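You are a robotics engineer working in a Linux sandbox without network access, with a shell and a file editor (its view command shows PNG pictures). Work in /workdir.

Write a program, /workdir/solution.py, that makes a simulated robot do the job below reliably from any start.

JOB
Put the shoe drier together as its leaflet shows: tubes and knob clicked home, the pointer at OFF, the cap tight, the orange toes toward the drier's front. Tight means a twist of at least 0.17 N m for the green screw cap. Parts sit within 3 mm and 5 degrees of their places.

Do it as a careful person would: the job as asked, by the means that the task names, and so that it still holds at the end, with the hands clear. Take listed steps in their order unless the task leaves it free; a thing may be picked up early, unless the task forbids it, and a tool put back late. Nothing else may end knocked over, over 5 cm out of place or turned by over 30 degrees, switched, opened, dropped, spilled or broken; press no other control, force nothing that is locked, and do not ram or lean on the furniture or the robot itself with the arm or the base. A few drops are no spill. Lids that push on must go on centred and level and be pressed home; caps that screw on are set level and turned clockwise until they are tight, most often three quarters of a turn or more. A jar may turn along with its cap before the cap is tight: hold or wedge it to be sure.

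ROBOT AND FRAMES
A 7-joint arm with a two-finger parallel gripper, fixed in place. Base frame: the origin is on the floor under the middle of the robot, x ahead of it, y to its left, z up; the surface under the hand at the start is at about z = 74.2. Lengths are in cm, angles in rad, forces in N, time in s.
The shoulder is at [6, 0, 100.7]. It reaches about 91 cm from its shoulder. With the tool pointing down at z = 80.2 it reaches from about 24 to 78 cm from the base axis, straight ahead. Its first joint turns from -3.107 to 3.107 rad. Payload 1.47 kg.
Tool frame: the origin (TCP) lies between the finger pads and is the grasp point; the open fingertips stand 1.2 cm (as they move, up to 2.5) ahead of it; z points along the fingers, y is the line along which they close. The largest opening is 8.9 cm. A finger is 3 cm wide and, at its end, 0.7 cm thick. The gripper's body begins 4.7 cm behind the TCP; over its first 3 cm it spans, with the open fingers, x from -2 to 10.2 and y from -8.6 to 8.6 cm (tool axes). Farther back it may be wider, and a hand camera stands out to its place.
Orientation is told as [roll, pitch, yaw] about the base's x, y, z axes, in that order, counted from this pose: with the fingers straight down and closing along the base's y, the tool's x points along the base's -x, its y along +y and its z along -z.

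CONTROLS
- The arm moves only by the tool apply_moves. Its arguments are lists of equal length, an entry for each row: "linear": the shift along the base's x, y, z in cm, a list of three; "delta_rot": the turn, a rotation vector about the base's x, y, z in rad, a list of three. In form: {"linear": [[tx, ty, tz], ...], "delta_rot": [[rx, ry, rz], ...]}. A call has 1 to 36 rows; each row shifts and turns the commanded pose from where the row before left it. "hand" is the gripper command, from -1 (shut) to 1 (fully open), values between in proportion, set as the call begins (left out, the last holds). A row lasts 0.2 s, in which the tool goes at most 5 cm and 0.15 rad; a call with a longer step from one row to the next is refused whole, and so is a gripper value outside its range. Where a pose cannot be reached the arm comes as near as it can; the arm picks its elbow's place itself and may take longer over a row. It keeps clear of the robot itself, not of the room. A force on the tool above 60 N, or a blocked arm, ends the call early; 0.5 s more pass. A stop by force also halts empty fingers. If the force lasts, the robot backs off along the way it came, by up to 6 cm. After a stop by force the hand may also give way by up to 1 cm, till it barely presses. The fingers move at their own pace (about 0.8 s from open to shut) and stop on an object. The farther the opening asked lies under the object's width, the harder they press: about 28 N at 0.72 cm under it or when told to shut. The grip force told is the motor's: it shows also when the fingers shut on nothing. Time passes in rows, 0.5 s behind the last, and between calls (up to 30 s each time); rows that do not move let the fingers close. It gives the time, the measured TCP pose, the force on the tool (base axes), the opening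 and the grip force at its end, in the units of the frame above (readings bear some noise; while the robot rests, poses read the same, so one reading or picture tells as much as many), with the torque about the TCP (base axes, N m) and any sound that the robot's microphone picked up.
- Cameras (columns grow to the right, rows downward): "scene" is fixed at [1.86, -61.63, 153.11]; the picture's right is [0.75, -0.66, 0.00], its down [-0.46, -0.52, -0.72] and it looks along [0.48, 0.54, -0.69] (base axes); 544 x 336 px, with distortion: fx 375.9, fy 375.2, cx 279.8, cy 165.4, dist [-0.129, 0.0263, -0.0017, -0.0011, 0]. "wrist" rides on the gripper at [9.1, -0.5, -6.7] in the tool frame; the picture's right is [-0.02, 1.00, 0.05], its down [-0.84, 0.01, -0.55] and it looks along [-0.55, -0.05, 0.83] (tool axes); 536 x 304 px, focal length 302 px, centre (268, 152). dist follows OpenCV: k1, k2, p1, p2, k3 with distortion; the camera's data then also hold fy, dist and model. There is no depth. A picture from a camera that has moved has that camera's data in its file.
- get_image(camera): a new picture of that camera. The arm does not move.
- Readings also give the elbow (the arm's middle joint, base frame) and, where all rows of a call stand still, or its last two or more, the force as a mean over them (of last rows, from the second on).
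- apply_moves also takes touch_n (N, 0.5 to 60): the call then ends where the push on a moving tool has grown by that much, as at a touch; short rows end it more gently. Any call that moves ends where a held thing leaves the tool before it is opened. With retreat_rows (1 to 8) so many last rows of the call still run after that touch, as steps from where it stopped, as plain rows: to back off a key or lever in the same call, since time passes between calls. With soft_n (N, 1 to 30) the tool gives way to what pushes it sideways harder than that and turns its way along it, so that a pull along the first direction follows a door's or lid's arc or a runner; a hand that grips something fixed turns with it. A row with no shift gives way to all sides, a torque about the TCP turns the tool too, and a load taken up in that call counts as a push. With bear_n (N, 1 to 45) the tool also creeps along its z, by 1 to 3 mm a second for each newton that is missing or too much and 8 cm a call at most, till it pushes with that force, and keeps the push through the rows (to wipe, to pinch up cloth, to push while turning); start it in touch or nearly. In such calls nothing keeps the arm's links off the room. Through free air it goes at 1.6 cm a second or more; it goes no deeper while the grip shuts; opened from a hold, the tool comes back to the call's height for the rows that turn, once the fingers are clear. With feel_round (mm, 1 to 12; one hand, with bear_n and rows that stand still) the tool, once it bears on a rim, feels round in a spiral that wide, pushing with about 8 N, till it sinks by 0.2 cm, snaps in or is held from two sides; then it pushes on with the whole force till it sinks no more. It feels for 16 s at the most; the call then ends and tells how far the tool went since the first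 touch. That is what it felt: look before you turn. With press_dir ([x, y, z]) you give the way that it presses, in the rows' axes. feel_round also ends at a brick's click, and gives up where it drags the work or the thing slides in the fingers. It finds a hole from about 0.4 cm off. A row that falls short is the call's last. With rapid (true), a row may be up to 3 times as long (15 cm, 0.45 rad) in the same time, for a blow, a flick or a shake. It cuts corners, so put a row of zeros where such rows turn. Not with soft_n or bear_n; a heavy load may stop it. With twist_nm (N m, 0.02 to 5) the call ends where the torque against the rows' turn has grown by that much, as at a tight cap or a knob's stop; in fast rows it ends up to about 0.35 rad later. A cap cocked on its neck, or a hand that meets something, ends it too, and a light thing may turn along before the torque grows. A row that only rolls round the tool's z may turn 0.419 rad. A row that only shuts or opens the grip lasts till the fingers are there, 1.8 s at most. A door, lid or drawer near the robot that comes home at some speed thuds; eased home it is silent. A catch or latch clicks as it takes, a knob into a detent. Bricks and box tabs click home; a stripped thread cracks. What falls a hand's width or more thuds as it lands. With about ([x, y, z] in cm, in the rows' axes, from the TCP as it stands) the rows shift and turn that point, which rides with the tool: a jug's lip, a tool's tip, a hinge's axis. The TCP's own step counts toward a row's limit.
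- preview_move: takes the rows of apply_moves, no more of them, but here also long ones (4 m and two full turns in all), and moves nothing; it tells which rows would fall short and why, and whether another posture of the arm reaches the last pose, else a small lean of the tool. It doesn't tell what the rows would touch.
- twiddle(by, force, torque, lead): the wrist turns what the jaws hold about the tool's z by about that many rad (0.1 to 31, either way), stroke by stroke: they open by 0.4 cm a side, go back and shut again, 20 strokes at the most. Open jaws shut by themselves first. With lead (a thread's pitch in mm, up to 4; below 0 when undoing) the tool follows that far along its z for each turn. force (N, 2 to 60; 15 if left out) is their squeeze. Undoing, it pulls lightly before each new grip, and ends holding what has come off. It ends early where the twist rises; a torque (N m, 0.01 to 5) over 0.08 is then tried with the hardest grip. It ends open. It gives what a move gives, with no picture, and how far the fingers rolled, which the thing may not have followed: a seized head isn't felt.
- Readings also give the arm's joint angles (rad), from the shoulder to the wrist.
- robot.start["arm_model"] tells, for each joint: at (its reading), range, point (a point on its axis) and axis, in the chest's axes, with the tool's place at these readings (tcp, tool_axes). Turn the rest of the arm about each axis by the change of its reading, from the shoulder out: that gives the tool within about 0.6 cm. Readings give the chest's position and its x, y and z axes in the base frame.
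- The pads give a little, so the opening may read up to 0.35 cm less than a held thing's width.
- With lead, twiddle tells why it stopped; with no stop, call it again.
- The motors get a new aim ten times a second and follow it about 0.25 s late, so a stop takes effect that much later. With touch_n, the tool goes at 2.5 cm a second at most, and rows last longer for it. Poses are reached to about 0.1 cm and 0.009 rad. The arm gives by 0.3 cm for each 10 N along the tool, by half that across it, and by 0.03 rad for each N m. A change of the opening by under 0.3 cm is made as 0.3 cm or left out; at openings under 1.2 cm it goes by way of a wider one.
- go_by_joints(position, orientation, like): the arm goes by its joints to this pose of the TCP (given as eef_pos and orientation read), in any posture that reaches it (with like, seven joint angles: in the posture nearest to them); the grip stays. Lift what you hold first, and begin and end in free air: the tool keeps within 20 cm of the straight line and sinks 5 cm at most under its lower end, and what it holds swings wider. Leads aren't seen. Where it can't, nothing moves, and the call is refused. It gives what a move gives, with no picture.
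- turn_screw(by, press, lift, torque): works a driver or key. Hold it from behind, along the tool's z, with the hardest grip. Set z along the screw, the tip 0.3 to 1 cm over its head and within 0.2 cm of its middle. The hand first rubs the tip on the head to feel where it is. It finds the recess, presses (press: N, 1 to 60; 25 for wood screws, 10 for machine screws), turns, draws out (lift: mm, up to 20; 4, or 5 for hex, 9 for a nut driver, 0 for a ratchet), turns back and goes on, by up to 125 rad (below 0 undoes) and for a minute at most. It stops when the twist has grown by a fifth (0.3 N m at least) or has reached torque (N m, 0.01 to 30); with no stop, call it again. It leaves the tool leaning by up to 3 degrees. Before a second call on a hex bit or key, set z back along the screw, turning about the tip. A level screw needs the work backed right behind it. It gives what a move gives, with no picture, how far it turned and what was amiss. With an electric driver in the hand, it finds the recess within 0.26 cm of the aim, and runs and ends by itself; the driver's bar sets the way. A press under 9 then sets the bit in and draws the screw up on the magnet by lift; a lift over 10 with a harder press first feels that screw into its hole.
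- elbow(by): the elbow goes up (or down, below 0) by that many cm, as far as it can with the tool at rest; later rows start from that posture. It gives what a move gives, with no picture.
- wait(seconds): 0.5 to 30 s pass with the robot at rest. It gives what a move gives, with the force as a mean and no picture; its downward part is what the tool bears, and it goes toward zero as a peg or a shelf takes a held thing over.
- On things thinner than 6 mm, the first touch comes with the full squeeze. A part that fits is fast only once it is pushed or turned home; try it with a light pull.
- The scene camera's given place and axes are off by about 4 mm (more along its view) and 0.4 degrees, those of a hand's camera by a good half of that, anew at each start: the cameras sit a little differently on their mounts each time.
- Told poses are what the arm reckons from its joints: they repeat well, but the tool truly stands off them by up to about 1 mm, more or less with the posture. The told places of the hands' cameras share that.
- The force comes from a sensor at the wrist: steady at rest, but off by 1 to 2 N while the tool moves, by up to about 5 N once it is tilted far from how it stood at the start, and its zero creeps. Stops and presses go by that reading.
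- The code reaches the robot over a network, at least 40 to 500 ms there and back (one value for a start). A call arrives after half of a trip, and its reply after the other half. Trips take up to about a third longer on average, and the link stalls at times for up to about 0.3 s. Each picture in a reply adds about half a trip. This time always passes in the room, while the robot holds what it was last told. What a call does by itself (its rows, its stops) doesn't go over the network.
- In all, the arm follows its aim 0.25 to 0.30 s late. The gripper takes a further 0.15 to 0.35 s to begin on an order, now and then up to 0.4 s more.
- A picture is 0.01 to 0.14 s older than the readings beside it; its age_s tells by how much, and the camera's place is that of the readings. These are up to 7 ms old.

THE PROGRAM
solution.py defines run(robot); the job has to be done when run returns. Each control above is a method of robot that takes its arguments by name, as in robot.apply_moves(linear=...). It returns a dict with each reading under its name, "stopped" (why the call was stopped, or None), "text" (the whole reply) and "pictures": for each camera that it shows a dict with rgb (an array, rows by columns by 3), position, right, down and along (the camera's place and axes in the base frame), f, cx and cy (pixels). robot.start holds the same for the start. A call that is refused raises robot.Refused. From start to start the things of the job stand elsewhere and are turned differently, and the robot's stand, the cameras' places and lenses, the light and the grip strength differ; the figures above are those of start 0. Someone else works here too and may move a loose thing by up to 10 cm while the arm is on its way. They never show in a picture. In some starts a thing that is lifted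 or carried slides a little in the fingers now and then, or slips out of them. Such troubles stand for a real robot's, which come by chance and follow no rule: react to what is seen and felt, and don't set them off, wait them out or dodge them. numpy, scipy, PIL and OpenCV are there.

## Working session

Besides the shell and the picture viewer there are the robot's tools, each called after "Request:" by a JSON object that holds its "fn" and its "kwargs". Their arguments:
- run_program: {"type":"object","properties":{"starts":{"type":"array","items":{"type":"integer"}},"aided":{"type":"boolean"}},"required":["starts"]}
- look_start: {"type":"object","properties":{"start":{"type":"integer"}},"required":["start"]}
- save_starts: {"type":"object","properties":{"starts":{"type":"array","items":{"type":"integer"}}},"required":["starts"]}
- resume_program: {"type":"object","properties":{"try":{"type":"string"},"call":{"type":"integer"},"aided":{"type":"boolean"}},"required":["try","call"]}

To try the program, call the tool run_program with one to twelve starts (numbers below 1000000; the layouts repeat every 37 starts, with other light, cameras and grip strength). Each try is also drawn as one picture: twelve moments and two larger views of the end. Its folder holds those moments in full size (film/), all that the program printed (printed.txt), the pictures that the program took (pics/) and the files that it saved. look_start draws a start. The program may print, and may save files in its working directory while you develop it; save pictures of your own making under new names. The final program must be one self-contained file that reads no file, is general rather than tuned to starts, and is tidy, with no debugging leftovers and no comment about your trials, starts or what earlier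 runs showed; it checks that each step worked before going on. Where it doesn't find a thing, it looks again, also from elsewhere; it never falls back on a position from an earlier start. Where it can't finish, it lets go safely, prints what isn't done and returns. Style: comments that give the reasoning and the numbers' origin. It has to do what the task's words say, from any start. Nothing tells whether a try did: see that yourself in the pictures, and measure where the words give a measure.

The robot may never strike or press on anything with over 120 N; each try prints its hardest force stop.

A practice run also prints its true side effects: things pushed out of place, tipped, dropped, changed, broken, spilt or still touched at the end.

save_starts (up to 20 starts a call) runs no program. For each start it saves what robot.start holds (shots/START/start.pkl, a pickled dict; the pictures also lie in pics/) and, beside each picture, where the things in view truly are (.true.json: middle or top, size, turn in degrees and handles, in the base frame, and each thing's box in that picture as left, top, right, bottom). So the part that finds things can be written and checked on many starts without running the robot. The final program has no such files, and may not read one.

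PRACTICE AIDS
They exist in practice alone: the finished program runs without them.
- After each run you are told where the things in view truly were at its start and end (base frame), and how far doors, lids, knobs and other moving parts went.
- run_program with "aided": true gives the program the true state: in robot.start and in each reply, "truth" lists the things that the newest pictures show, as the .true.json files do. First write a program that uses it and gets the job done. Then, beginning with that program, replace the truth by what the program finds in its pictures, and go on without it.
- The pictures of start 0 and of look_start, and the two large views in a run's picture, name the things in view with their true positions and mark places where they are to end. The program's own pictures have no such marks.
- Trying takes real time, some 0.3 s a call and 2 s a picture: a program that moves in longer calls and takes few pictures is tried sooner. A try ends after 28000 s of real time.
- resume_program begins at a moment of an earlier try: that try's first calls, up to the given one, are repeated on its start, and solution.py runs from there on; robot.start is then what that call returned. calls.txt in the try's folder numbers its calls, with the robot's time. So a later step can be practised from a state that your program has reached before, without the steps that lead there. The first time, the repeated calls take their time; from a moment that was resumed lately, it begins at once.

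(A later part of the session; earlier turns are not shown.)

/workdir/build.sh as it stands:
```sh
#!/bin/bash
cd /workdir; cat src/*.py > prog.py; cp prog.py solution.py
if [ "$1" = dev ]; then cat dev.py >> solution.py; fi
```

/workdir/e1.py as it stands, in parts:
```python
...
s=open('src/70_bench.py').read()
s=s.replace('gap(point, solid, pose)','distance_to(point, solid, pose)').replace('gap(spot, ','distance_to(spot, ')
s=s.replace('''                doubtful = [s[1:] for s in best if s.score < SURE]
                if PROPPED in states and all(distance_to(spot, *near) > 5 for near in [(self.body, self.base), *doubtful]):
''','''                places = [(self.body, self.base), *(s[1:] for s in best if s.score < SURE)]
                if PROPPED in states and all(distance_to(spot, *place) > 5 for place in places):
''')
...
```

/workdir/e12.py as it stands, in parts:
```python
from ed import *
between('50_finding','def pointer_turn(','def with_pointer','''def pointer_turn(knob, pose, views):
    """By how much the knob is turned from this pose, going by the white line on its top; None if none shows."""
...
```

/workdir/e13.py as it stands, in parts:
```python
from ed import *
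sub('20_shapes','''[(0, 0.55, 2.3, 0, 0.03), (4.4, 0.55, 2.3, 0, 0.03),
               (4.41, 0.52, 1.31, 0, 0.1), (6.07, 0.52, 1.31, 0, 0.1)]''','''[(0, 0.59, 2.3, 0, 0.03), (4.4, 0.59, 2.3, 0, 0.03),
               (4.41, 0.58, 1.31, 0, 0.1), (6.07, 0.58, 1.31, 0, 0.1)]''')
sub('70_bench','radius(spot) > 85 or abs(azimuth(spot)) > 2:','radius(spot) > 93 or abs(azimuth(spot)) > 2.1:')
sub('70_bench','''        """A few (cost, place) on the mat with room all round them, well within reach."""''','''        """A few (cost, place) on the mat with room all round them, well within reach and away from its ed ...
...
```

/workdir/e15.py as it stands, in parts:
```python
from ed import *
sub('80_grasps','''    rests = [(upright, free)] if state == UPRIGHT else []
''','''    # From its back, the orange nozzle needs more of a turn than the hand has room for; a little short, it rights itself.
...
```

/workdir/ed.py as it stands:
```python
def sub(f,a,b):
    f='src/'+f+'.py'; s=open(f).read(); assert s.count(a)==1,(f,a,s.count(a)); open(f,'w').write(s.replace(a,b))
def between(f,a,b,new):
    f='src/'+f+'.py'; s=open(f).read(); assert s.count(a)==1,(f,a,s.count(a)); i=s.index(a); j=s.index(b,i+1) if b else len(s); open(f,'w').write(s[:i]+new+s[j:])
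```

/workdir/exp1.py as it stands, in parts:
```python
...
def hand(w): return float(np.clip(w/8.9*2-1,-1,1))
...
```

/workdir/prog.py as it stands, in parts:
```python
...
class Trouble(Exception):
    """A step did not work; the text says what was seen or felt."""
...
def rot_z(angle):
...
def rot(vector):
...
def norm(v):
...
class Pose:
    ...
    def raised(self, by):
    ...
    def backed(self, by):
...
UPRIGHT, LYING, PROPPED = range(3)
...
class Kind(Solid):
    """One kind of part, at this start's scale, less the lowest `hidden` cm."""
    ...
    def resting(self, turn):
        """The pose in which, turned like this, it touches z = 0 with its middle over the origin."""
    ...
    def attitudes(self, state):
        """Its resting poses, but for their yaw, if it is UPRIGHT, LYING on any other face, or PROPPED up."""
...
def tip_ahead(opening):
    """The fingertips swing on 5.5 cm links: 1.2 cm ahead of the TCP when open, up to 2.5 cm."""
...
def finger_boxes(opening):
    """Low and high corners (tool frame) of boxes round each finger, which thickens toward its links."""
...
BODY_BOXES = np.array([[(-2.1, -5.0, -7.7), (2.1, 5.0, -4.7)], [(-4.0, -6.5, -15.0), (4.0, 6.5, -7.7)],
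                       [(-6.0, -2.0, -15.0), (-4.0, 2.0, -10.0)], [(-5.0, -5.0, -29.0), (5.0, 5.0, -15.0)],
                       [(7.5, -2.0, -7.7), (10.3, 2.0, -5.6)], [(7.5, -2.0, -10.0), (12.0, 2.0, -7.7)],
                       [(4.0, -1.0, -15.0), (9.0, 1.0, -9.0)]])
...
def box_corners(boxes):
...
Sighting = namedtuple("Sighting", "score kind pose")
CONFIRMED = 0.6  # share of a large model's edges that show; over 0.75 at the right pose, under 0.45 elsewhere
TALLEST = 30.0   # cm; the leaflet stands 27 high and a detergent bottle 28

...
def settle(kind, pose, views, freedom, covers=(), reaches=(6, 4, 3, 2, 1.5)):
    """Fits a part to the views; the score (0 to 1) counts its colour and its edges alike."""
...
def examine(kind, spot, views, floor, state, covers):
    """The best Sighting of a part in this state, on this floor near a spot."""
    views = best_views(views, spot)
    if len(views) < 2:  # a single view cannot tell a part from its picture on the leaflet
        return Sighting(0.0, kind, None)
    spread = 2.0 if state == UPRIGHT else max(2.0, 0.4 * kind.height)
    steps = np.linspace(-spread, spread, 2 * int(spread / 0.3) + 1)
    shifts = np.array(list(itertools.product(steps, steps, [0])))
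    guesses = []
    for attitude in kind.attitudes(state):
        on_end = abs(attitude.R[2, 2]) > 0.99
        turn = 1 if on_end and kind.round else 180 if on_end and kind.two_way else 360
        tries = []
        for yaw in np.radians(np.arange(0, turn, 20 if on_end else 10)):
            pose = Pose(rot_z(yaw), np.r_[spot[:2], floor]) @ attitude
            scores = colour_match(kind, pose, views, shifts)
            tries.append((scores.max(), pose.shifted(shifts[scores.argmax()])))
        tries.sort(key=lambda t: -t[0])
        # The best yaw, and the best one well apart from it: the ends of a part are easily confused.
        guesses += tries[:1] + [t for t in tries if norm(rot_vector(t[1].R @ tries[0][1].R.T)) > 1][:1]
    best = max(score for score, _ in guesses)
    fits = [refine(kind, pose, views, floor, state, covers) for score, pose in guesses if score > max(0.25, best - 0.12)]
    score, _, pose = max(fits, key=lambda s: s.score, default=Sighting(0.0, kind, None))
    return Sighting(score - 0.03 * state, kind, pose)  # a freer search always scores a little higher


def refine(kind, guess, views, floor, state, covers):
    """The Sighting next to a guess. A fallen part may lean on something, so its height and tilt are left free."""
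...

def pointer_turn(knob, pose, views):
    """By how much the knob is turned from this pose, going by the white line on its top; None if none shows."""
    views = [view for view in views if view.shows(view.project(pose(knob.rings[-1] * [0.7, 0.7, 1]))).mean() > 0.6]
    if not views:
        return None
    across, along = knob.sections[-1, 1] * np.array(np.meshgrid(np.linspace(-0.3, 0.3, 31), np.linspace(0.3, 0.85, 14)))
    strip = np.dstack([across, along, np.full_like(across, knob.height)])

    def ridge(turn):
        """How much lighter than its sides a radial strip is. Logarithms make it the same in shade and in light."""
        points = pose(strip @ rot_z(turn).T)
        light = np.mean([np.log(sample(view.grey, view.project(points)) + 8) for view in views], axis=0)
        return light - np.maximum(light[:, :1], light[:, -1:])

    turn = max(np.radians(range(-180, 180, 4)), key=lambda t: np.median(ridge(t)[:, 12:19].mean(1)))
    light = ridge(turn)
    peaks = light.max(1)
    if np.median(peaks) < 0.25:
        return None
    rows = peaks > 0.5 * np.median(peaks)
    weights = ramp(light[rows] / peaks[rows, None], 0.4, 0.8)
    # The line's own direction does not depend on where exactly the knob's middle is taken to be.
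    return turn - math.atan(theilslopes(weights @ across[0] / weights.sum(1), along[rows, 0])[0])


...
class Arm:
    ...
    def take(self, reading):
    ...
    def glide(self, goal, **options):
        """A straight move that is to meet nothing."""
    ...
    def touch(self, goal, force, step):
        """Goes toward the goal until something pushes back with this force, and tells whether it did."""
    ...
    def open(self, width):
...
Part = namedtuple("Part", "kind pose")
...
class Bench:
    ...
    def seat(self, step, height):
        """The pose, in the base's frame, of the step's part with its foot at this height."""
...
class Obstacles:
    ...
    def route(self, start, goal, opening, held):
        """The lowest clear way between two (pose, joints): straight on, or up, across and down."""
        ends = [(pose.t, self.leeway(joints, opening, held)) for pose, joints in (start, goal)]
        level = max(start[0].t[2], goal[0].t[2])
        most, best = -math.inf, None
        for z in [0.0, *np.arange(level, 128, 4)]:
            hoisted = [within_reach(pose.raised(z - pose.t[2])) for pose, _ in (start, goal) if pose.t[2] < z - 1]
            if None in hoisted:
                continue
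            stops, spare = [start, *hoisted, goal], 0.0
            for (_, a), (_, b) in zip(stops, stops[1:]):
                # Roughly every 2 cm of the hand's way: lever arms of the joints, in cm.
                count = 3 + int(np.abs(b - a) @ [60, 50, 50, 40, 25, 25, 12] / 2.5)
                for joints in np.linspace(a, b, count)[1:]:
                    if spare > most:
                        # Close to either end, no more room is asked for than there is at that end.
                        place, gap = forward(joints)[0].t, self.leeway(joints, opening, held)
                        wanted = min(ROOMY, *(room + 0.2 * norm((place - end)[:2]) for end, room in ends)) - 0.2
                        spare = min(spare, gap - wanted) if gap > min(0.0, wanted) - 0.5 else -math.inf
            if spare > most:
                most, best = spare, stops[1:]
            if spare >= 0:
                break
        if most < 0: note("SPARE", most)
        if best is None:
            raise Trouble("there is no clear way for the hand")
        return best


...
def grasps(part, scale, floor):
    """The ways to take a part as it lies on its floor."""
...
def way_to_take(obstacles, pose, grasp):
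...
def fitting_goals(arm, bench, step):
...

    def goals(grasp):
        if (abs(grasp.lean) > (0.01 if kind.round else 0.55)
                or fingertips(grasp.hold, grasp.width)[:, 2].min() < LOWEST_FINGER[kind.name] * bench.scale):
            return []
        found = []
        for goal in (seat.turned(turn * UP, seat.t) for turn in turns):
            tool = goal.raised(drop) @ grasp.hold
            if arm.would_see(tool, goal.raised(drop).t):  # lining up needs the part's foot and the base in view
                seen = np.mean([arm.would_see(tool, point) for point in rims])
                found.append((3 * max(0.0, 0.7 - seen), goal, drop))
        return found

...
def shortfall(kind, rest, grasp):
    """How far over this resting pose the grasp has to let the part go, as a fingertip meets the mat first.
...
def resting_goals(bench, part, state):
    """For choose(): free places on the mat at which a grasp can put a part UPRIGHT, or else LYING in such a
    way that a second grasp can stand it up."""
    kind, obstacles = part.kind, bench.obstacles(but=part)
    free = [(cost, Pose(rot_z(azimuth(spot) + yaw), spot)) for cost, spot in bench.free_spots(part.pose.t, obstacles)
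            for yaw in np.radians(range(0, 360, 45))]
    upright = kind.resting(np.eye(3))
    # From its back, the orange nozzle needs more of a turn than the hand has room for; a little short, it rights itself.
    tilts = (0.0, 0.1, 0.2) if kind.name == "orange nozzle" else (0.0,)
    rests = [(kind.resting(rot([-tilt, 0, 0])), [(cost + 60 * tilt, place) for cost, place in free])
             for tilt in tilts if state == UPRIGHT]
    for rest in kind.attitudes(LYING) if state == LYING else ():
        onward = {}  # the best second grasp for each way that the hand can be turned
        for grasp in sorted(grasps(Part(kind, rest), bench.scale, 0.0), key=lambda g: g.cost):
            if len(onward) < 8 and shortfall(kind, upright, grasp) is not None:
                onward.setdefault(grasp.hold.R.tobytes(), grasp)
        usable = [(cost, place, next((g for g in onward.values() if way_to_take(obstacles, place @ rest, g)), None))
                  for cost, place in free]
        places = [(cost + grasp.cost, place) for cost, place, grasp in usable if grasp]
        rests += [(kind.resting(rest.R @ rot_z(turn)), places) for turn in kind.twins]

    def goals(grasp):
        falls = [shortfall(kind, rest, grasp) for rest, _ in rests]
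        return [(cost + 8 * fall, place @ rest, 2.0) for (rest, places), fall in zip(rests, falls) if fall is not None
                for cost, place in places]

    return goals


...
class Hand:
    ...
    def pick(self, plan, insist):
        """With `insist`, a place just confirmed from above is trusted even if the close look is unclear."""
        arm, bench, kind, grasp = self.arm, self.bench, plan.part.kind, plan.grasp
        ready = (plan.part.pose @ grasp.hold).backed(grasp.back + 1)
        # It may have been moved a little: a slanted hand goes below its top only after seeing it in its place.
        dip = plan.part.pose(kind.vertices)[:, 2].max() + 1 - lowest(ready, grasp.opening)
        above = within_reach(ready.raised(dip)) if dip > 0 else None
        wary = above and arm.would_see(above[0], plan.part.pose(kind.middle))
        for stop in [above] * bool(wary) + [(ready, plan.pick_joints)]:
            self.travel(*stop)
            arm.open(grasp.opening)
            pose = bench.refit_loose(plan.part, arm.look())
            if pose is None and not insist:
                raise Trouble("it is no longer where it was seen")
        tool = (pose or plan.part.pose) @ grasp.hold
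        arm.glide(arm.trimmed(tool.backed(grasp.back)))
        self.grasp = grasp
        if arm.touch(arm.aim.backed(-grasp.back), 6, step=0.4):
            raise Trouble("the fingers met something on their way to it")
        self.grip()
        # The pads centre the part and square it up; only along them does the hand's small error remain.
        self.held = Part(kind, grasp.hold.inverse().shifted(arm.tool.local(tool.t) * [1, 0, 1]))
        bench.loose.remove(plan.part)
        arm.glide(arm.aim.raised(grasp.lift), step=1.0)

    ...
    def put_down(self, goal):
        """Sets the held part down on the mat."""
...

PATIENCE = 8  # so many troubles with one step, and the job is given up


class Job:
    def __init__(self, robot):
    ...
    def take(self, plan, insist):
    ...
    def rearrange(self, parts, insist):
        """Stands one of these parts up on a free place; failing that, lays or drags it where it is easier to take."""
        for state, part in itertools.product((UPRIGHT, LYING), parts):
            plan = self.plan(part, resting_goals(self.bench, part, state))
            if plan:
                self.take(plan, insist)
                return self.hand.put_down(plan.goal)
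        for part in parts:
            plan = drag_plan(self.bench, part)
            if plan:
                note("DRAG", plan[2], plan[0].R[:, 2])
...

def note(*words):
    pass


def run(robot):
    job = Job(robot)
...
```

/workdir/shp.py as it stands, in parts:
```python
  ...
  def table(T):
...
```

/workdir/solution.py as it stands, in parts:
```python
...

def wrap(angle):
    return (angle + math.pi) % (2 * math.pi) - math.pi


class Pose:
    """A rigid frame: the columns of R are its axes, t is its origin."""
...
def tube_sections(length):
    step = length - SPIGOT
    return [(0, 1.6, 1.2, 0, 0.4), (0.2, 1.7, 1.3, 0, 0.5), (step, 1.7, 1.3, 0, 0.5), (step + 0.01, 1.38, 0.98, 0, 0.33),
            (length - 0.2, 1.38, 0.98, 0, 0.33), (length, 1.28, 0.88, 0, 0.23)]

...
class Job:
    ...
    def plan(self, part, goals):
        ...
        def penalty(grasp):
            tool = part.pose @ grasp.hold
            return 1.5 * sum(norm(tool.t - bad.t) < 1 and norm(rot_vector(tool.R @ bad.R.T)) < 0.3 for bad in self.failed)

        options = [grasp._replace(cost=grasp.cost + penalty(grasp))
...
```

View /workdir/v/a.png

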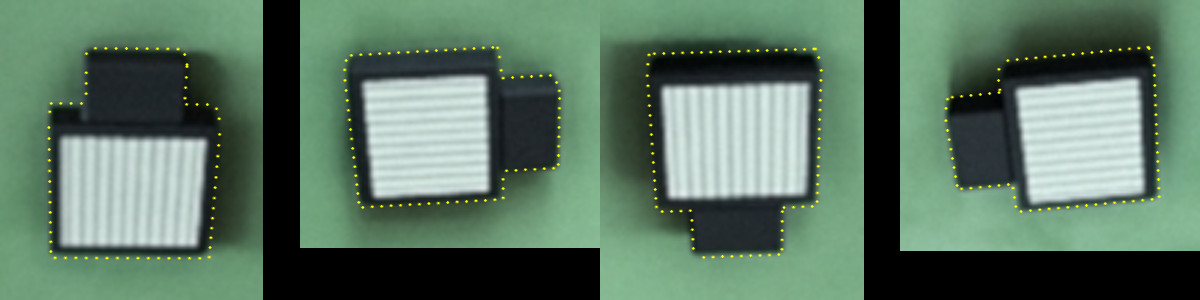

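```bash
cd /workdir && cat > /tmp/e.py <<'EOF'
from ed import *
between('50_finding','    fits = [refine(kind','def pointer_turn','''    # A lying part is either flat on its floor, or has one end up on something.
    freedoms = {UPRIGHT: [(1, 1, 0.05, 0, 0, 0.3)], LYING: [(1, 1, 0, 0, 0, 0.3), FREE], PROPPED: [FREE]}[state]
    found = [Sighting(0.0, kind, None)]
    for (score, guess), freedom in itertools.product(guesses, freedoms):
        if score > max(0.25, best - 0.12):
            score, _, pose = settle(kind, guess, views, freedom, covers)
            # A freer search always scores a little higher.
            found.append(Sighting(score - 0.02 * (state + (freedom is FREE)), kind, pose))
    return max(found, key=lambda s: s.score)


''')
sub('50_finding','''TALLEST = 30.0 ''','''FREE = (1, 1, 0.5, 0.15, 0.15, 0.3)  # the freedom of a fit that may also lift and tilt a part
TALLEST = 30.0 ''')
between('80_grasps','    upright = kind.resting(np.eye(3))\n','    def goals(grasp):\n        falls','''    # From its back, the orange nozzle needs more of a turn than the hand has room for. Let go a little short of
    # upright, it rights itself.
    tilts = (0.0, 0.1, 0.2) if kind.name == "orange nozzle" else (0.0,)
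    uprights = [(60 * tilt, kind.resting(rot([-tilt, 0, 0]))) for tilt in tilts]
    rests = [(rest, [(cost + extra, place) for cost, place in free]) for extra, rest in uprights if state == UPRIGHT]
    for rest in kind.attitudes(LYING) if state == LYING else ():
        seconds = [grasp._replace(cost=grasp.cost + extra) for grasp in grasps(Part(kind, rest), bench.scale, 0.0)
                   for extra, upright in uprights if shortfall(kind, upright, grasp) is not None]
        onward = {}  # the best second grasp for each way that the hand can be turned
        for grasp in sorted(seconds, key=lambda g: g.cost):
            if len(onward) < 8:
                onward.setdefault(grasp.hold.R.tobytes(), grasp)
        usable = [(cost, place, next((g for g in onward.values() if way_to_take(obstacles, place @ rest, g)), None))
                  for cost, place in free]
        places = [(cost + grasp.cost, place) for cost, place, grasp in usable if grasp]
        rests += [(kind.resting(rest.R @ rot_z(turn)), places) for turn in kind.twins]

''')
between('90_job','        for state, part in itertools.product((UPRIGHT, LYING), parts):','        for part in parts:\n            plan = drag_plan','''        plans = []
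        for state in (UPRIGHT, LYING):
            if all(plan.cost > AWKWARD for plan in plans):
                plans += filter(None, (self.plan(part, resting_goals(self.bench, part, state)) for part in parts))
        if plans:
            plan = min(plans, key=lambda p: p.cost + DETOUR * (p.goal.tilt > 0.3))
            self.take(plan, insist)
            return self.hand.put_down(plan.goal)
''')
sub('90_job','''PATIENCE = 8  # so many troubles with one step, and the job is given up
''','''PATIENCE = 8   # so many troubles with one step, and the job is given up
AWKWARD = 8.0  # a plan that costs more has a weak grip or little room: two easy moves may be better
DETOUR = 3.0   # the cost of such a second move
''')
sub('88_hand','''        if arm.touch(arm.aim.backed(-grasp.back), 6, step=0.4):
            raise Trouble("the fingers met something on their way to it")
''','''        if arm.touch(arm.aim.backed(-grasp.back), 6, step=0.4):
            if norm(arm.tool.t - tool.t) > 0.5:  # on the last few mm, it is the floor
                raise Trouble("the fingers met something on their way to it")
            arm.glide(arm.aim.raised(0.1))
''')
EOF
python3 /tmp/e.py; ./build.sh dev; cat > t45.py <<'EOF'
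from dv import *
k=Kind('orange nozzle',1.0); ups=[(60*t,k.resting(rot([-t,0,0]))) for t in (0,.1,.2)]
A=k.attitudes(LYING)
for at in A:
    G=sorted(grasps(Part(k,at),1,0),key=lambda g:g.cost); print('att',-at.R[2],len(G))
    for name,goals in [('up',ups)]+[(str((-a.R[2]).round(1)),[(0,a)]) for a in A]:
        S=sorted([(g.cost+e,g) for g in G for e,u in goals if shortfall(k,u,g) is not None],key=lambda s:s[0])
        if S:
            c,g=S[0]; t=at@g.hold; print('    ',name,'c%.1f/%.1f lean%d slant%d w%.1f lowF %.2f lowB %.2f'%(c,g.cost,np.degrees(g.lean),np.degrees(math.acos(-t.R[2,2])),g.width,t(box_corners(finger_boxes(g.opening)))[:,2].min(),t(box_corners(BODY_BOXES))[:,2].min()))
EOF
python3 t45.py
```

```text
att [0.    0.831 0.557] 440
     up c4.0/4.0 lean-55 slant68 w4.5 lowF 0.38 lowB 0.49
     [0.  0.8 0.6] c1.5/1.5 lean-125 slant1 w4.5 lowF 0.54 lowB 7.16
att [-0.    -0.957 -0.291] 815
     up c0.0/0.0 lean75 slant1 w4.5 lowF 0.88 lowB 7.49
     [-0.  -1.  -0.3] c0.0/0.0 lean75 slant1 w4.5 lowF 0.88 lowB 7.49
att [-0.998 -0.    -0.065] 462
     up c3.9/3.9 lean65 slant21 w3.4 lowF 0.78 lowB 4.82
     [-1.  -0.  -0.1] c2.0/2.0 lean85 slant1 w3.1 lowF 1.34 lowB 8.25
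att [ 0.998 -0.    -0.065] 462
     up c3.9/3.9 lean65 slant21 w3.4 lowF 0.77 lowB 4.82
     [ 1.  -0.  -0.1] c2.0/2.0 lean-85 slant1 w3.1 lowF 1.34 lowB 8.25
att [-0.694 -0.694 -0.189] 0
att [ 0.694 -0.694 -0.189] 0
```

```bash
cd /workdir && cat > t45.py <<'EOF'
from dv import *
for s in (.94,1.06):
  k=Kind('orange nozzle',s); at=k.resting(rot([-math.atan2(.785,-.62),0,0])); print(-at.R[2])
  G=sorted(grasps(Part(k,at),s,0),key=lambda g:g.cost)
  for tl in (0,.1,.2,.3,.4):
    u=k.resting(rot([-tl,0,0])); S=[g for g in G if shortfall(k,u,g) is not None]; seen=set()
    for g in S:
        t=at@g.hold; key=(round(g.lean,2),g.hold.R[0,1]>0)
        if key in seen or len(seen)>3: continue
        seen.add(key); tip=g.hold(np.array([0,0,tip_ahead(g.width)]))
        print('  ',tl,'c%.1f lean%d slant%d/%d w%.1f lowF %.2f lowB %.2f'%(g.cost,np.degrees(g.lean),np.degrees(math.acos(-t.R[2,2])),np.degrees(math.acos(-(u@g.hold).R[2,2])),g.width,t(box_corners(finger_boxes(g.opening)))[:,2].min(),t(box_corners(BODY_BOXES))[:,2].min()),tip.round(1),'cam up' if t.R[2,0]>0 else 'cam down')
EOF
python3 t45.py
```

```text
[0.    0.785 0.62 ]
   0 c9.5 lean-59 slant68/59 w4.0 lowF 0.51 lowB 0.78 [-0.  -2.5  5.8] cam up
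   0.1 c3.9 lean-59 slant68/54 w4.1 lowF 0.28 lowB 0.54 [ 0.  -0.9  4.1] cam up
   0.1 c7.9 lean-65 slant63/59 w4.1 lowF 0.35 lowB 1.73 [ 0.  -2.   5.6] cam up
   0.2 c3.9 lean-59 slant68/48 w4.1 lowF 0.28 lowB 0.54 [ 0.  -0.9  4.1] cam up
   0.2 c5.5 lean-65 slant63/53 w4.1 lowF 0.45 lowB 1.82 [-0.  -1.1  4.3] cam up
   0.2 c7.8 lean-70 slant58/58 w4.1 lowF 0.34 lowB 2.83 [ 0.  -1.9  5.6] cam up
   0.3 c3.9 lean-59 slant68/42 w4.1 lowF 0.28 lowB 0.54 [ 0.  -0.9  4.1] cam up
   0.3 c5.0 lean90 slant38/72 w4.1 lowF 0.58 lowB 1.10 [-0.  -0.6  4.4] cam down
   0.3 c5.4 lean-70 slant58/52 w4.1 lowF 0.47 lowB 2.95 [-0.  -1.   4.3] cam up
   0.3 c5.5 lean-65 slant63/47 w4.1 lowF 0.45 lowB 1.82 [-0.  -1.1  4.3] cam up
   0.4 c3.9 lean-59 slant68/37 w4.1 lowF 0.28 lowB 0.54 [ 0.  -0.9  4.1] cam up
   0.4 c4.8 lean100 slant28/77 w4.1 lowF 0.64 lowB 3.17 [-0.  -0.5  4.4] cam down
   0.4 c4.9 lean95 slant33/72 w4.1 lowF 0.61 lowB 2.14 [-0.  -0.5  4.4] cam down
   0.4 c5.0 lean90 slant38/67 w4.1 lowF 0.58 lowB 1.10 [-0.  -0.6  4.4] cam down
[0.    0.785 0.62 ]
   0 c7.9 lean-59 slant68/59 w4.6 lowF 0.50 lowB 0.71 [ 0.  -2.4  6.4] cam up
   0.1 c3.9 lean-59 slant68/54 w4.7 lowF 0.41 lowB 0.61 [ 0.  -1.   4.8] cam up
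   0.1 c7.9 lean-65 slant63/59 w4.6 lowF 0.49 lowB 1.81 [ 0.  -2.3  6.4] cam up
   0.1 c9.4 lean-70 slant58/64 w4.5 lowF 0.69 lowB 3.12 [-0.  -2.5  6.6] cam up
   0.2 c3.9 lean-65 slant63/53 w4.7 lowF 0.40 lowB 1.71 [ 0.  -0.9  4.9] cam up
   0.2 c3.9 lean-59 slant68/48 w4.7 lowF 0.41 lowB 0.61 [ 0.  -1.   4.8] cam up
   0.2 c5.4 lean-70 slant58/58 w4.7 lowF 0.61 lowB 3.01 [-0.  -1.2  5. ] cam up
   0.2 c7.7 lean-75 slant53/63 w4.6 lowF 0.48 lowB 3.94 [ 0.  -2.   6.5] cam up
   0.3 c3.7 lean-75 slant53/57 w4.7 lowF 0.40 lowB 3.84 [ 0.  -0.7  4.9] cam up
   0.3 c3.8 lean-70 slant58/52 w4.7 lowF 0.40 lowB 2.80 [ 0.  -0.8  4.9] cam up
   0.3 c3.9 lean-65 slant63/47 w4.7 lowF 0.40 lowB 1.71 [ 0.  -0.9  4.9] cam up
   0.3 c3.9 lean-59 slant68/42 w4.7 lowF 0.41 lowB 0.61 [ 0.  -1.   4.8] cam up
   0.4 c3.6 lean100 slant28/77 w4.7 lowF 0.57 lowB 2.97 [-0.  -0.7  5.6] cam down
   0.4 c3.7 lean-75 slant53/52 w4.7 lowF 0.40 lowB 3.84 [ 0.  -0.7  4.9] cam up
   0.4 c3.7 lean95 slant33/72 w4.7 lowF 0.49 lowB 1.90 [-0.  -0.7  5.6] cam down
   0.4 c3.8 lean-70 slant58/47 w4.7 lowF 0.40 lowB 2.80 [ 0.  -0.8  4.9] cam up
```

```bash
cd /workdir && cat > /tmp/e.py <<'EOF'
from ed import *
sub('80_grasps','tilts = (0.0, 0.1, 0.2) if','tilts = (0.0, 0.1, 0.2, 0.3) if')
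sub('80_grasps','(60 * tilt, kind','(20 * tilt, kind')
sub('90_job','''def note(*words):
    pass


''','')
sub('70_bench','''        if most < 0: note("SPARE", most)
''','''        note("SPARE", most) if most < -0.3 else None
''')
EOF
python3 /tmp/e.py
cat > src/00_head.py <<'EOF'
"""Puts the shoe drier together, in the order of its leaflet.

1. The hand camera surveys the table. Edge models of the kit are fitted to the pictures, which gives the
   base, the kit's scale and every loose part; whatever else stands about is mapped as an obstacle.
2. Each part is taken with a grasp that is free both where it stands and at its seat. Its place in the
   fingers is measured by a touch and a picture, and it is lowered into the seat under a light push.
3. Knob and tubes are pressed until the microphone hears them snap, the knob after it is turned to OFF.
   The cap is screwed down until the wrist feels it tight. The nozzles only sit on the tubes.
4. Every step is checked. After any trouble the hand is freed and the table surveyed anew; a part that
   has fallen over is stood up again before it is fitted.
"""

EOF
cat > build.sh <<'EOF'
#!/bin/bash
# prog.py keeps the notes (offline tools, dev runs); the final solution.py has them stripped
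cd /workdir; cat src/*.py > prog.py; printf '\n\ndef note(*words):\n    pass\n' >> prog.py
if [ "$1" = dev ]; then cat prog.py dev.py > solution.py; else cat src/*.py | grep -vE '^\s*note\(' > solution.py; fi
EOF
./build.sh; python3 -c "import solution"; grep -n "note" solution.py; awk 'length>120{print FILENAME": "FNR": "length}' solution.py; python3 - <<'EOF'
import ast,re
s=open('/workdir/solution.py').read(); t=ast.parse(s)
names=set()
for n in ast.walk(t):
    if isinstance(n,(ast.FunctionDef,ast.ClassDef)): names.add(n.name)
for n in t.body:
    if isinstance(n,ast.Assign):
        for x in ast.walk(n.targets[0]):
            if isinstance(x,ast.Name): names.add(x.id)
    if isinstance(n,(ast.Import,ast.ImportFrom)): names|={a.name for a in n.names}
print([n for n in names if len(re.findall(r'\b'+n+r'\b',s))<2])
for f in ast.walk(t):
    if isinstance(f,ast.FunctionDef):
        st={x.id for x in ast.walk(f) if isinstance(x,ast.Name) and isinstance(x.ctx,ast.Store)}|{a.arg for a in f.args.args}; ld={x.id for x in ast.walk(f) if isinstance(x,ast.Name) and isinstance(x.ctx,ast.Load)}
        u=st-ld-{'_','self'}
        if u: print(f.name,u)
EOF
cat src/40_views.py
```

```text
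solution.py: 129: 121
solution.py: 2101: 122
['wrap', 'numpy', '__call__', '__matmul__']
# ---------------------------------------------------------------------------------------------
# Pictures, and fitting known shapes to their edges
# ---------------------------------------------------------------------------------------------

class Lens:
    """What is learnt about a camera at this start: the error of its told place, and its colour cast."""

    def __init__(self):
        self.error = np.zeros(6)  # shift and turn, in the camera's own axes
        self.gain = np.ones(3, np.float32)


def sample(image, pixels, mode=cv2.INTER_LINEAR):
    """The image's values at a two-dimensional array of pixel positions."""
    return cv2.remap(image, pixels.astype(np.float32), None, mode)


def ramp(x, zero, one):
    return np.clip((x - zero) / (one - zero), 0, 1)


def colour_maps(rgb):
    """How much (0 to 1) each pixel of a white-balanced picture looks like each material.

    The logarithms of red / green and blue / green hardly change with shade or exposure. Typical values:
    blue (-0.65, 0.5), green (-0.7, -0.4), orange (0.6, -0.7), cedar and cardboard (0.2, -0.25),
    the mat (-0.22, -0.1), dark plastic (-0.03, 0.07).
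    """
    soft = cv2.GaussianBlur(rgb, (0, 0), 0.7) + 8  # the offset calms the grain in black areas
    red, blue = np.log(soft[..., 0] / soft[..., 1]), np.log(soft[..., 2] / soft[..., 1])
    light = soft.mean(2) / soft.mean()
    warm, green = 0.6 * red - 0.8 * blue, -0.85 * red - 0.52 * blue
    grey = ramp(np.hypot(red + 0.02, blue - 0.07), 0.3, 0.2) * ramp(warm, 0.12, 0.04) * ramp(green, 0.15, 0.08)
    glare = ramp(soft.max(2), 175, 240)  # near white, the camera washes colours out
    faded, paled = 1 - 0.75 * glare, 1 - 0.5 * glare
    sheen = 0.6 * ramp(blue, 0.03, 0.08)  # a lit face of dark plastic keeps its bluish tint, which white things lack
    return {
        "blue": (ramp((0.6 * blue - 0.8 * red) / faded, 0.28, 0.48) * ramp(blue / faded, 0.1, 0.2)
                 * ramp(red / faded, -0.1, -0.2)),
        "green": ramp(green / paled, 0.36, 0.52) * ramp(blue / paled, -0.1, -0.2) * ramp(red / paled, -0.15, -0.3),
        "orange": ramp(warm / faded, 0.38, 0.58) * ramp(red / faded, 0.18, 0.3) * ramp(blue / faded, -0.2, -0.3),
        "wood": (ramp(warm, 0.06, 0.16) * ramp(warm, 0.8, 0.6) * ramp(red, 0.0, 0.08) * ramp(blue, 0.0, -0.06)
                 * ramp(blue + 1.3 * red, -0.38, -0.25)),
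        "dark": np.maximum(grey * ramp(light - sheen, 1.15, 0.8), ramp(light, 0.3, 0.2)),
        "grey": np.maximum(grey, ramp(light, 0.3, 0.2)),
        "mat": ramp(green, 0.06, 0.12) * ramp(green, 0.55, 0.45) * ramp(blue, 0.16, 0.08) * ramp(red, 0.0, -0.06),
        "pale": ramp(np.hypot(red, blue), 0.25, 0.18) * ramp(light, 0.45, 0.6),
    }


def camera_pose(picture):
    return Pose(np.array([picture["right"], picture["down"], picture["along"]]).T, picture["position"])


class View:
    """One picture, with the tool's pose and opening if it is the hand camera's."""

    def __init__(self, picture, lens, tool=None, opening=None):
        self.raw, self.lens, self.tool = picture["rgb"], lens, tool
        self.rgb = self.raw.astype(np.float32)
        self.grey = self.rgb.mean(2)
        self.faintest = 2 + 2.5 * np.median(norm(np.diff(self.rgb, axis=1)))  # a weaker edge may be mere grain
        self.told, self.f = camera_pose(picture), picture["f"]
        self.centre = np.array([picture["cx"], picture["cy"]]) - 0.5  # pixel centres are whole numbers
        self.distortion = picture.get("dist")
        self.colours = {}
        self.correct()
        self.clear = np.zeros(self.grey.shape, np.uint8)  # 1 where neither border nor finger is in the way
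        self.clear[3:-3, 3:-3] = 1
        if tool is not None:
            for box in finger_boxes(opening)[[0, 1, 2, 4, 5, 6]]:
                corners = box_corners(box[None] + [[-0.15], [0.15]])
                cv2.fillConvexPoly(self.clear, cv2.convexHull(self.project(tool(corners)).astype(np.int32)), 0)

    def correct(self):
        """Takes over what is now known about the lens."""
        self.camera = self.told @ Pose(rot(self.lens.error[3:]), self.lens.error[:3])
        self.colours = {}

    def project(self, points):
        local = self.camera.local(points)
        flat = local[..., :2] / np.maximum(local[..., 2:], 0.5)
        if self.distortion is not None:
            r2 = np.minimum((flat ** 2).sum(-1, keepdims=True), 1.5)
            flat = flat * (1 + self.distortion[0] * r2 + self.distortion[1] * r2 ** 2)
        return flat * self.f + self.centre

    def project_edges(self, pose, points, directions):
        """Pixels of edge points, and the unit normals that point out of the outline."""
        at = self.project(pose(points))
        tangent = unit(self.project(pose(points + 0.01 * directions)) - at)
        return at, np.c_[-tangent[:, 1], tangent[:, 0]]

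    def on_level(self, pixels, z):
        """Where the pixels' rays meet the height z."""
        rays = np.c_[(pixels - self.centre) / self.f, np.ones(len(pixels))] @ self.camera.R.T
        return self.camera.t + rays * ((z - self.camera.t[2]) / np.minimum(rays[:, 2], -1e-3))[:, None]

    def shows(self, pixels, mask=None):
        mask = self.clear if mask is None else mask
        column = np.clip(np.round(pixels[..., 0]), 0, mask.shape[1] - 1).astype(int)
        row = np.clip(np.round(pixels[..., 1]), 0, mask.shape[0] - 1).astype(int)
        return mask[row, column] > 0

    def without(self, solids):
        """The clear pixels that none of these (solid, pose) covers or borders on."""
        covered = np.zeros_like(self.clear)
        for solid, pose in solids:
            if self.camera.local(pose(solid.middle))[2] > 1:
                solid.paint(covered, self.project(pose(solid.vertices)))
        return self.clear & (1 - cv2.dilate(covered, np.ones((7, 7), np.uint8)))

    def colour(self, name):
        if not self.colours:
            self.colours = {name: image.astype(np.float32)
                            for name, image in colour_maps(self.rgb * self.lens.gain).items()}
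        return self.colours[name]


def find_edges(image, at, normals, reach, sign, least):
    """Searches along each normal for a step of at least `least` per pixel. `sign` tells whether a
    one-channel image rises or falls there. Gives the offsets (sub-pixel) and where one was found."""
    steps = np.arange(-reach - 1, reach + 1.01, 0.25)
    profile = sample(image, at[:, None] + steps[:, None] * normals[:, None], cv2.INTER_CUBIC)
    slope = profile[:, 4:] - profile[:, :-4]
    slope = norm(slope) if slope.ndim == 3 else slope * np.reshape(sign, (-1, 1))
    before, here, after, steps = slope[:, :-2], slope[:, 1:-1], slope[:, 2:], steps[3:-3]
    peak = (here >= before) & (here > after) & (here > least)
    best = np.arange(len(at)), np.argmax(peak * np.sqrt(np.abs(here)) * np.exp(-0.5 * (steps / reach) ** 2), 1)
    bend = np.minimum(before[best] - 2 * here[best] + after[best], -1e-6)
    return steps[best[1]] + 0.125 * np.clip((before[best] - after[best]) / bend, -1, 1), peak[best]


# One view's evidence: points of the model (its own frame), the pixels at which their edges were
# found, the edges' normals, and how many points were looked for.
Matches = namedtuple("Matches", "view points pixels normals sought")
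Fit = namedtuple("Fit", "pose growth support count spread")
EDGE_NOISE = 1.0  # px; more than one edge point's own noise, since neighbours err together
POSTURE_NOISE = np.array([0.03] * 3 + [0.0007] * 3)  # how the told pose's error differs between views


def match_edges(view, pose, points, directions, mask, image, reach, sign, least):
    at, normals = view.project_edges(pose, points, directions)
    seen = view.shows(at, mask)
    if not seen.any():
        return None
    points, at, normals = points[seen], at[seen], normals[seen]
    offset, found = find_edges(image, at, normals, reach, sign[seen] if np.ndim(sign) else sign, least)
    return Matches(view, points[found], (at + offset[:, None] * normals)[found], normals[found], len(at))


def fit_pose(start, views, match, reaches, freedom, frame=None, calibrate=False):
    """Moves a model until its edges lie on the pictures' edges (robust Gauss-Newton).

    match(view, pose, growth, reach) gives a view's Matches. `freedom` holds the expected errors of
    `start`: three shifts and three turns in the axes of `frame` (level, at the model's origin, if left
    out). With `calibrate`, the model's size and the error of the camera's mount are fitted as well.
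    """
    frame = frame or Pose(np.eye(3), start.t)
    lens = views[0].lens
    size = 13 if calibrate else 6
    prior = np.diag(1 / np.maximum(np.r_[freedom, 0.1, [0.2] * 3, [0.004] * 3][:size], 1e-5) ** 2)
    wobble = np.diag(1 / (POSTURE_NOISE * (1 if len(views) > 1 else 1e-3)) ** 2)
    x = np.r_[np.zeros(7), lens.error]

    def placed():
        return start.turned(frame.R @ x[3:6], frame.t).shifted(frame.R @ x[:3])

    for reach in reaches:
        grown = 1 + x[6]
        evidence = [m for m in (match(view, placed(), grown, reach) for view in views) if m]
        for _ in range(3):
            pose, hessian, gradient, close = placed(), prior.copy(), prior @ x[:size], 0
            for view, points, pixels, normals, _ in evidence:
                world = pose(points * (1 + x[6]) / grown)
                local = view.camera.local(world)
                miss = ((view.project(world) - pixels) * normals).sum(1)
                # How the miss changes as the point moves, in the camera's axes and in the room's.
                pull = view.f / local[:, 2:] * np.c_[normals, -(normals * local[:, :2]).sum(1) / local[:, 2]]
                push = pull @ view.camera.R.T
                by_camera = -np.c_[pull, np.cross(local, pull)]
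                by_model = np.c_[push @ frame.R, np.cross(world - frame(x[:3]), push) @ frame.R,
                                 (push * (world - pose.t)).sum(1), by_camera][:, :size]
                weight = 1 / (1 + (miss / (0.3 * reach)) ** 2)[:, None] / EDGE_NOISE ** 2
                # Each view's own small pose error is solved for and taken out (Schur complement).
                mixed = by_model.T @ (weight * by_camera)
                relief = mixed @ np.linalg.inv(by_camera.T @ (weight * by_camera) + wobble)
                hessian += by_model.T @ (weight * by_model) - relief @ mixed.T
                gradient += (weight * by_model).T @ miss - relief @ ((weight * by_camera).T @ miss)
                close += (np.abs(miss) < 1.2).sum()
            x[:size] -= np.linalg.solve(hessian, gradient)
            if calibrate:
                lens.error = x[7:].copy()
                for view in views:
                    view.correct()
    sought = sum(m.sought for m in evidence)
    return Fit(placed(), 1 + x[6], close / max(sought, 1), close, np.sqrt(np.diag(np.linalg.inv(hessian)))[:6])


class Grid:
    """A level raster over part of the room; rows run along y, columns along x."""

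    def __init__(self, low, high, cell):
        self.low, self.cell = np.asarray(low, float)[:2], cell
        self.x, self.y = np.meshgrid(np.arange(low[0], high[0], cell), np.arange(low[1], high[1], cell))

    def pixels(self, view, z):
        return view.project(np.dstack([self.x, self.y, np.full_like(self.x, z)]))

    def value(self, image, points):
        column, row = np.round((points[..., :2] - self.low) / self.cell).astype(int).T
        return image[np.clip(row, 0, image.shape[0] - 1), np.clip(column, 0, image.shape[1] - 1)]

    def point(self, row, column, z):
        return np.r_[self.low + self.cell * np.array([column, row]), z]


def spot_base(view, grid, z, scales, yaws):
    """Best match (score, pose, scale) of the base's top, white with dark holes, in one view."""
    pixels = grid.pixels(view, z)
    whiteness = cv2.GaussianBlur(view.rgb.min(2), (0, 0), 0.8)
    plan = np.where(view.shows(pixels), sample(whiteness, pixels), whiteness.mean()).astype(np.float32)
    # A faint pattern keeps the normalised match from blowing up where the picture is blank.
    plan += 12 * (np.indices(plan.shape).sum(0) % 2).astype(np.float32)
    half = int(16.5 / grid.cell)
    best = (-1.0, None, None)
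    for scale, yaw in itertools.product(scales, yaws):
        def patch(*outlines):
            image = np.zeros((2 * half + 1,) * 2, np.float32)
            for outline in outlines:
                corners = outline * scale @ rot_z(yaw)[:2, :2].T / grid.cell + half
                cv2.fillConvexPoly(image, np.round(corners * 16).astype(np.int32), 1, cv2.LINE_8, 4)
            return image

        def mean(weights, image=plan):
            return cv2.filter2D(image, -1, weights / weights.sum(), borderType=cv2.BORDER_REPLICATE)

        holes = [patch(rounded_rectangle(1.3, 0.9, 0.3) + c) for c in FRONT_SOCKETS + BACK_SOCKETS]
        marks = patch(*[rounded_rectangle(2.2, 1.8, 0.3) + c for c in FRONT_SOCKETS + BACK_SOCKETS],
                      rounded_rectangle(1.1, 2.8, 0.1) + SLOT, rounded_rectangle(2.4, 2.4, 2.4) + NECK,
                      rounded_rectangle(1.8, 1.8, 1.8) + SHAFT)
        face = patch(rounded_rectangle(11.2, 6.2, 1.5)) * (1 - marks)
        around = patch(rounded_rectangle(13.6, 8.6, 3)) - patch(rounded_rectangle(12.4, 7.4, 2))
        white = mean(face)
        uneven = np.sqrt(np.maximum(mean(face, plan ** 2) - white ** 2, 0))
        score = (white - 0.65 * mean(sum(holes)) - 0.35 * mean(around) - uneven) / (white + 20)
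        row, column = np.unravel_index(score.argmax(), score.shape)
        if score[row, column] > best[0]:
            best = (score[row, column], Pose(rot_z(yaw), grid.point(row, column, z)), scale)
    return best


def part_matcher(kind, covers=(), count=120):
    """Matches a part's silhouette: by its colour from afar, then by any sharp edge."""
    masks = {}

    def match(view, pose, _, reach):
        if view not in masks:
            distance = norm(pose(kind.middle) - view.camera.t)
            masks[view] = view.without([(solid, at) for solid, at in covers
                                        if norm(at(solid.middle) - view.camera.t) < distance])
        points, directions = kind.outline(view, pose, count)
        if reach > 2:
            return match_edges(view, pose, points, directions, masks[view], view.colour(kind.colour), reach, -1, 0.1)
        return match_edges(view, pose, points, directions, masks[view], view.rgb, reach, 1, view.faintest)

    return match


def base_matcher(scale, fitted=(), covers=()):
    """Matches the rims on the base's top, its outline and the `fitted` (kind, pose in the base's frame),
    leaving out what `covers` (solid, pose) hide."""
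    body, known = Solid(BASE_SECTIONS, scale, 6), {}

    def match(view, pose, growth, reach):
        if view not in known:
            placed = [(kind, pose @ at) for kind, at in fitted]
            known[view] = (view.without([*covers, *placed]),
                           [part_matcher(part[0], [*covers, *(other for other in placed if other is not part)], 50)
                            for part in placed])
        mask, matchers = known[view]
        points, directions, signs = BASE_RIMS
        border, along = body.outline(view, pose, 200)
        found = [match_edges(view, pose, points * scale * growth, directions, mask, view.grey, reach, signs, 5),
                 match_edges(view, pose, border * growth, along, mask, view.rgb, reach, 1, view.faintest)]
        for (_, at), matcher in zip(fitted, matchers):
            matches = matcher(view, pose @ at, 1, reach)
            found.append(matches and matches._replace(points=at(matches.points)))
        if not any(found):
            return None
        _, points, pixels, normals, sought = zip(*filter(None, found))
        return Matches(view, np.concatenate(points), np.concatenate(pixels), np.concatenate(normals), sum(sought))

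    return match
```

```bash
cd /workdir && cat > /tmp/e.py <<'EOF'
from ed import *
sub('10_geometry','''def wrap(angle):
    return (angle + math.pi) % (2 * math.pi) - math.pi


''','')
sub('40_views','"pose growth support count spread"','"pose growth support count"')
sub('40_views',', close, np.sqrt(np.diag(np.linalg.inv(hessian)))[:6])',', close)')
sub('20_shapes','''(step, 1.7, 1.3, 0, 0.5), (step + 0.01, 1.38, 0.98, 0, 0.33),
            (length''','''(step, 1.7, 1.3, 0, 0.5),
            (step + 0.01, 1.38, 0.98, 0, 0.33), (length''')
sub('90_job','''< 0.3 for bad in self.failed)''','''< 0.3
                             for bad in self.failed)''')
EOF
python3 /tmp/e.py; grep -n "\.spread" src/*.py; ./build.sh; awk 'length>120{print FILENAME": "FNR": "length}' solution.py; ./build.sh dev; python3 -c "import solution"; cat st.py
```

```text
import sys,glob,re,numpy as np
np.set_printoptions(precision=2,suppress=True,linewidth=200)
num=lambda s:[float(x) for x in re.findall(r'-?\d+\.?\d*(?:e-?\d+)?',s)]
for d in sorted(glob.glob(f'runs/{sys.argv[1]}*')):
    L=[l[2:].strip() for l in open(d+'/trace.txt') if l[0]=='#']; out=[]; cur='';ns=0; ptr=[]
    def flush():
        if ns>1: out.append(f'{cur}:sinks{ns}')
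    for l in L:
        v=num(l)
        if l.startswith('PLAN'):
            flush(); ns=0; cur=l[5:8]
            if 'False' in l or v[0]>4 or abs(v[2])>20: out.append(f'{cur}:{"stage" if "False" in l else "plan"} c{v[0]:.1f} l{v[2]:.0f}')
        elif l.startswith('sink'): ns+=1
        elif l.startswith('base') and v[0]<0.72: out.append(f'{cur}:base{v[0]:.2f}')
        elif l.startswith('refit') and (v[0]<0.62 or np.hypot(v[1],v[2])>0.3): out.append(f'{cur}:refit{v[0]:.2f}/{np.hypot(v[1],v[2]):.1f}')
        elif l.startswith('touch') and abs(v[0])>0.3: out.append(f'{cur}:slid{v[0]:.1f}')
        elif l.startswith('held') and (max(v[:2])<0.7 or abs(v[2])>.25 or abs(v[4])>.05): out.append(f'{cur}:held{max(v[:2]):.2f},{v[2]:.2f},{v[4]:.2f}')
        elif l.startswith('in seat') and v[0]<0.65: out.append(f'{cur}:seat{v[0]:.2f}')
        elif l.startswith('grip') and abs(v[0])>0.45: out.append(f'{cur}:grip{v[0]:.2f}')
        elif l.startswith('pressed') and (v[2]>40 or 'snap' not in l): out.append(f'{cur}:press{v[2]:.0f}')
        elif l.startswith('twists'): out.append(f'tw{len(v)}:{np.array(v[-3:])}')
        elif l.startswith('pointer'): out.append('p%.1f'%(v or [99])[0])
        elif l.startswith('top') and cur=='cap': out.append('top%.2f'%v[0])
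        elif l.startswith('TROUBLE'): out.append('T!')
        elif l.startswith('REFUSED'): out.append('REF')
        elif l.startswith('cpu'): out.append('cpu%.0f'%v[0])
    flush(); print(d[9:],' '.join(out))
```

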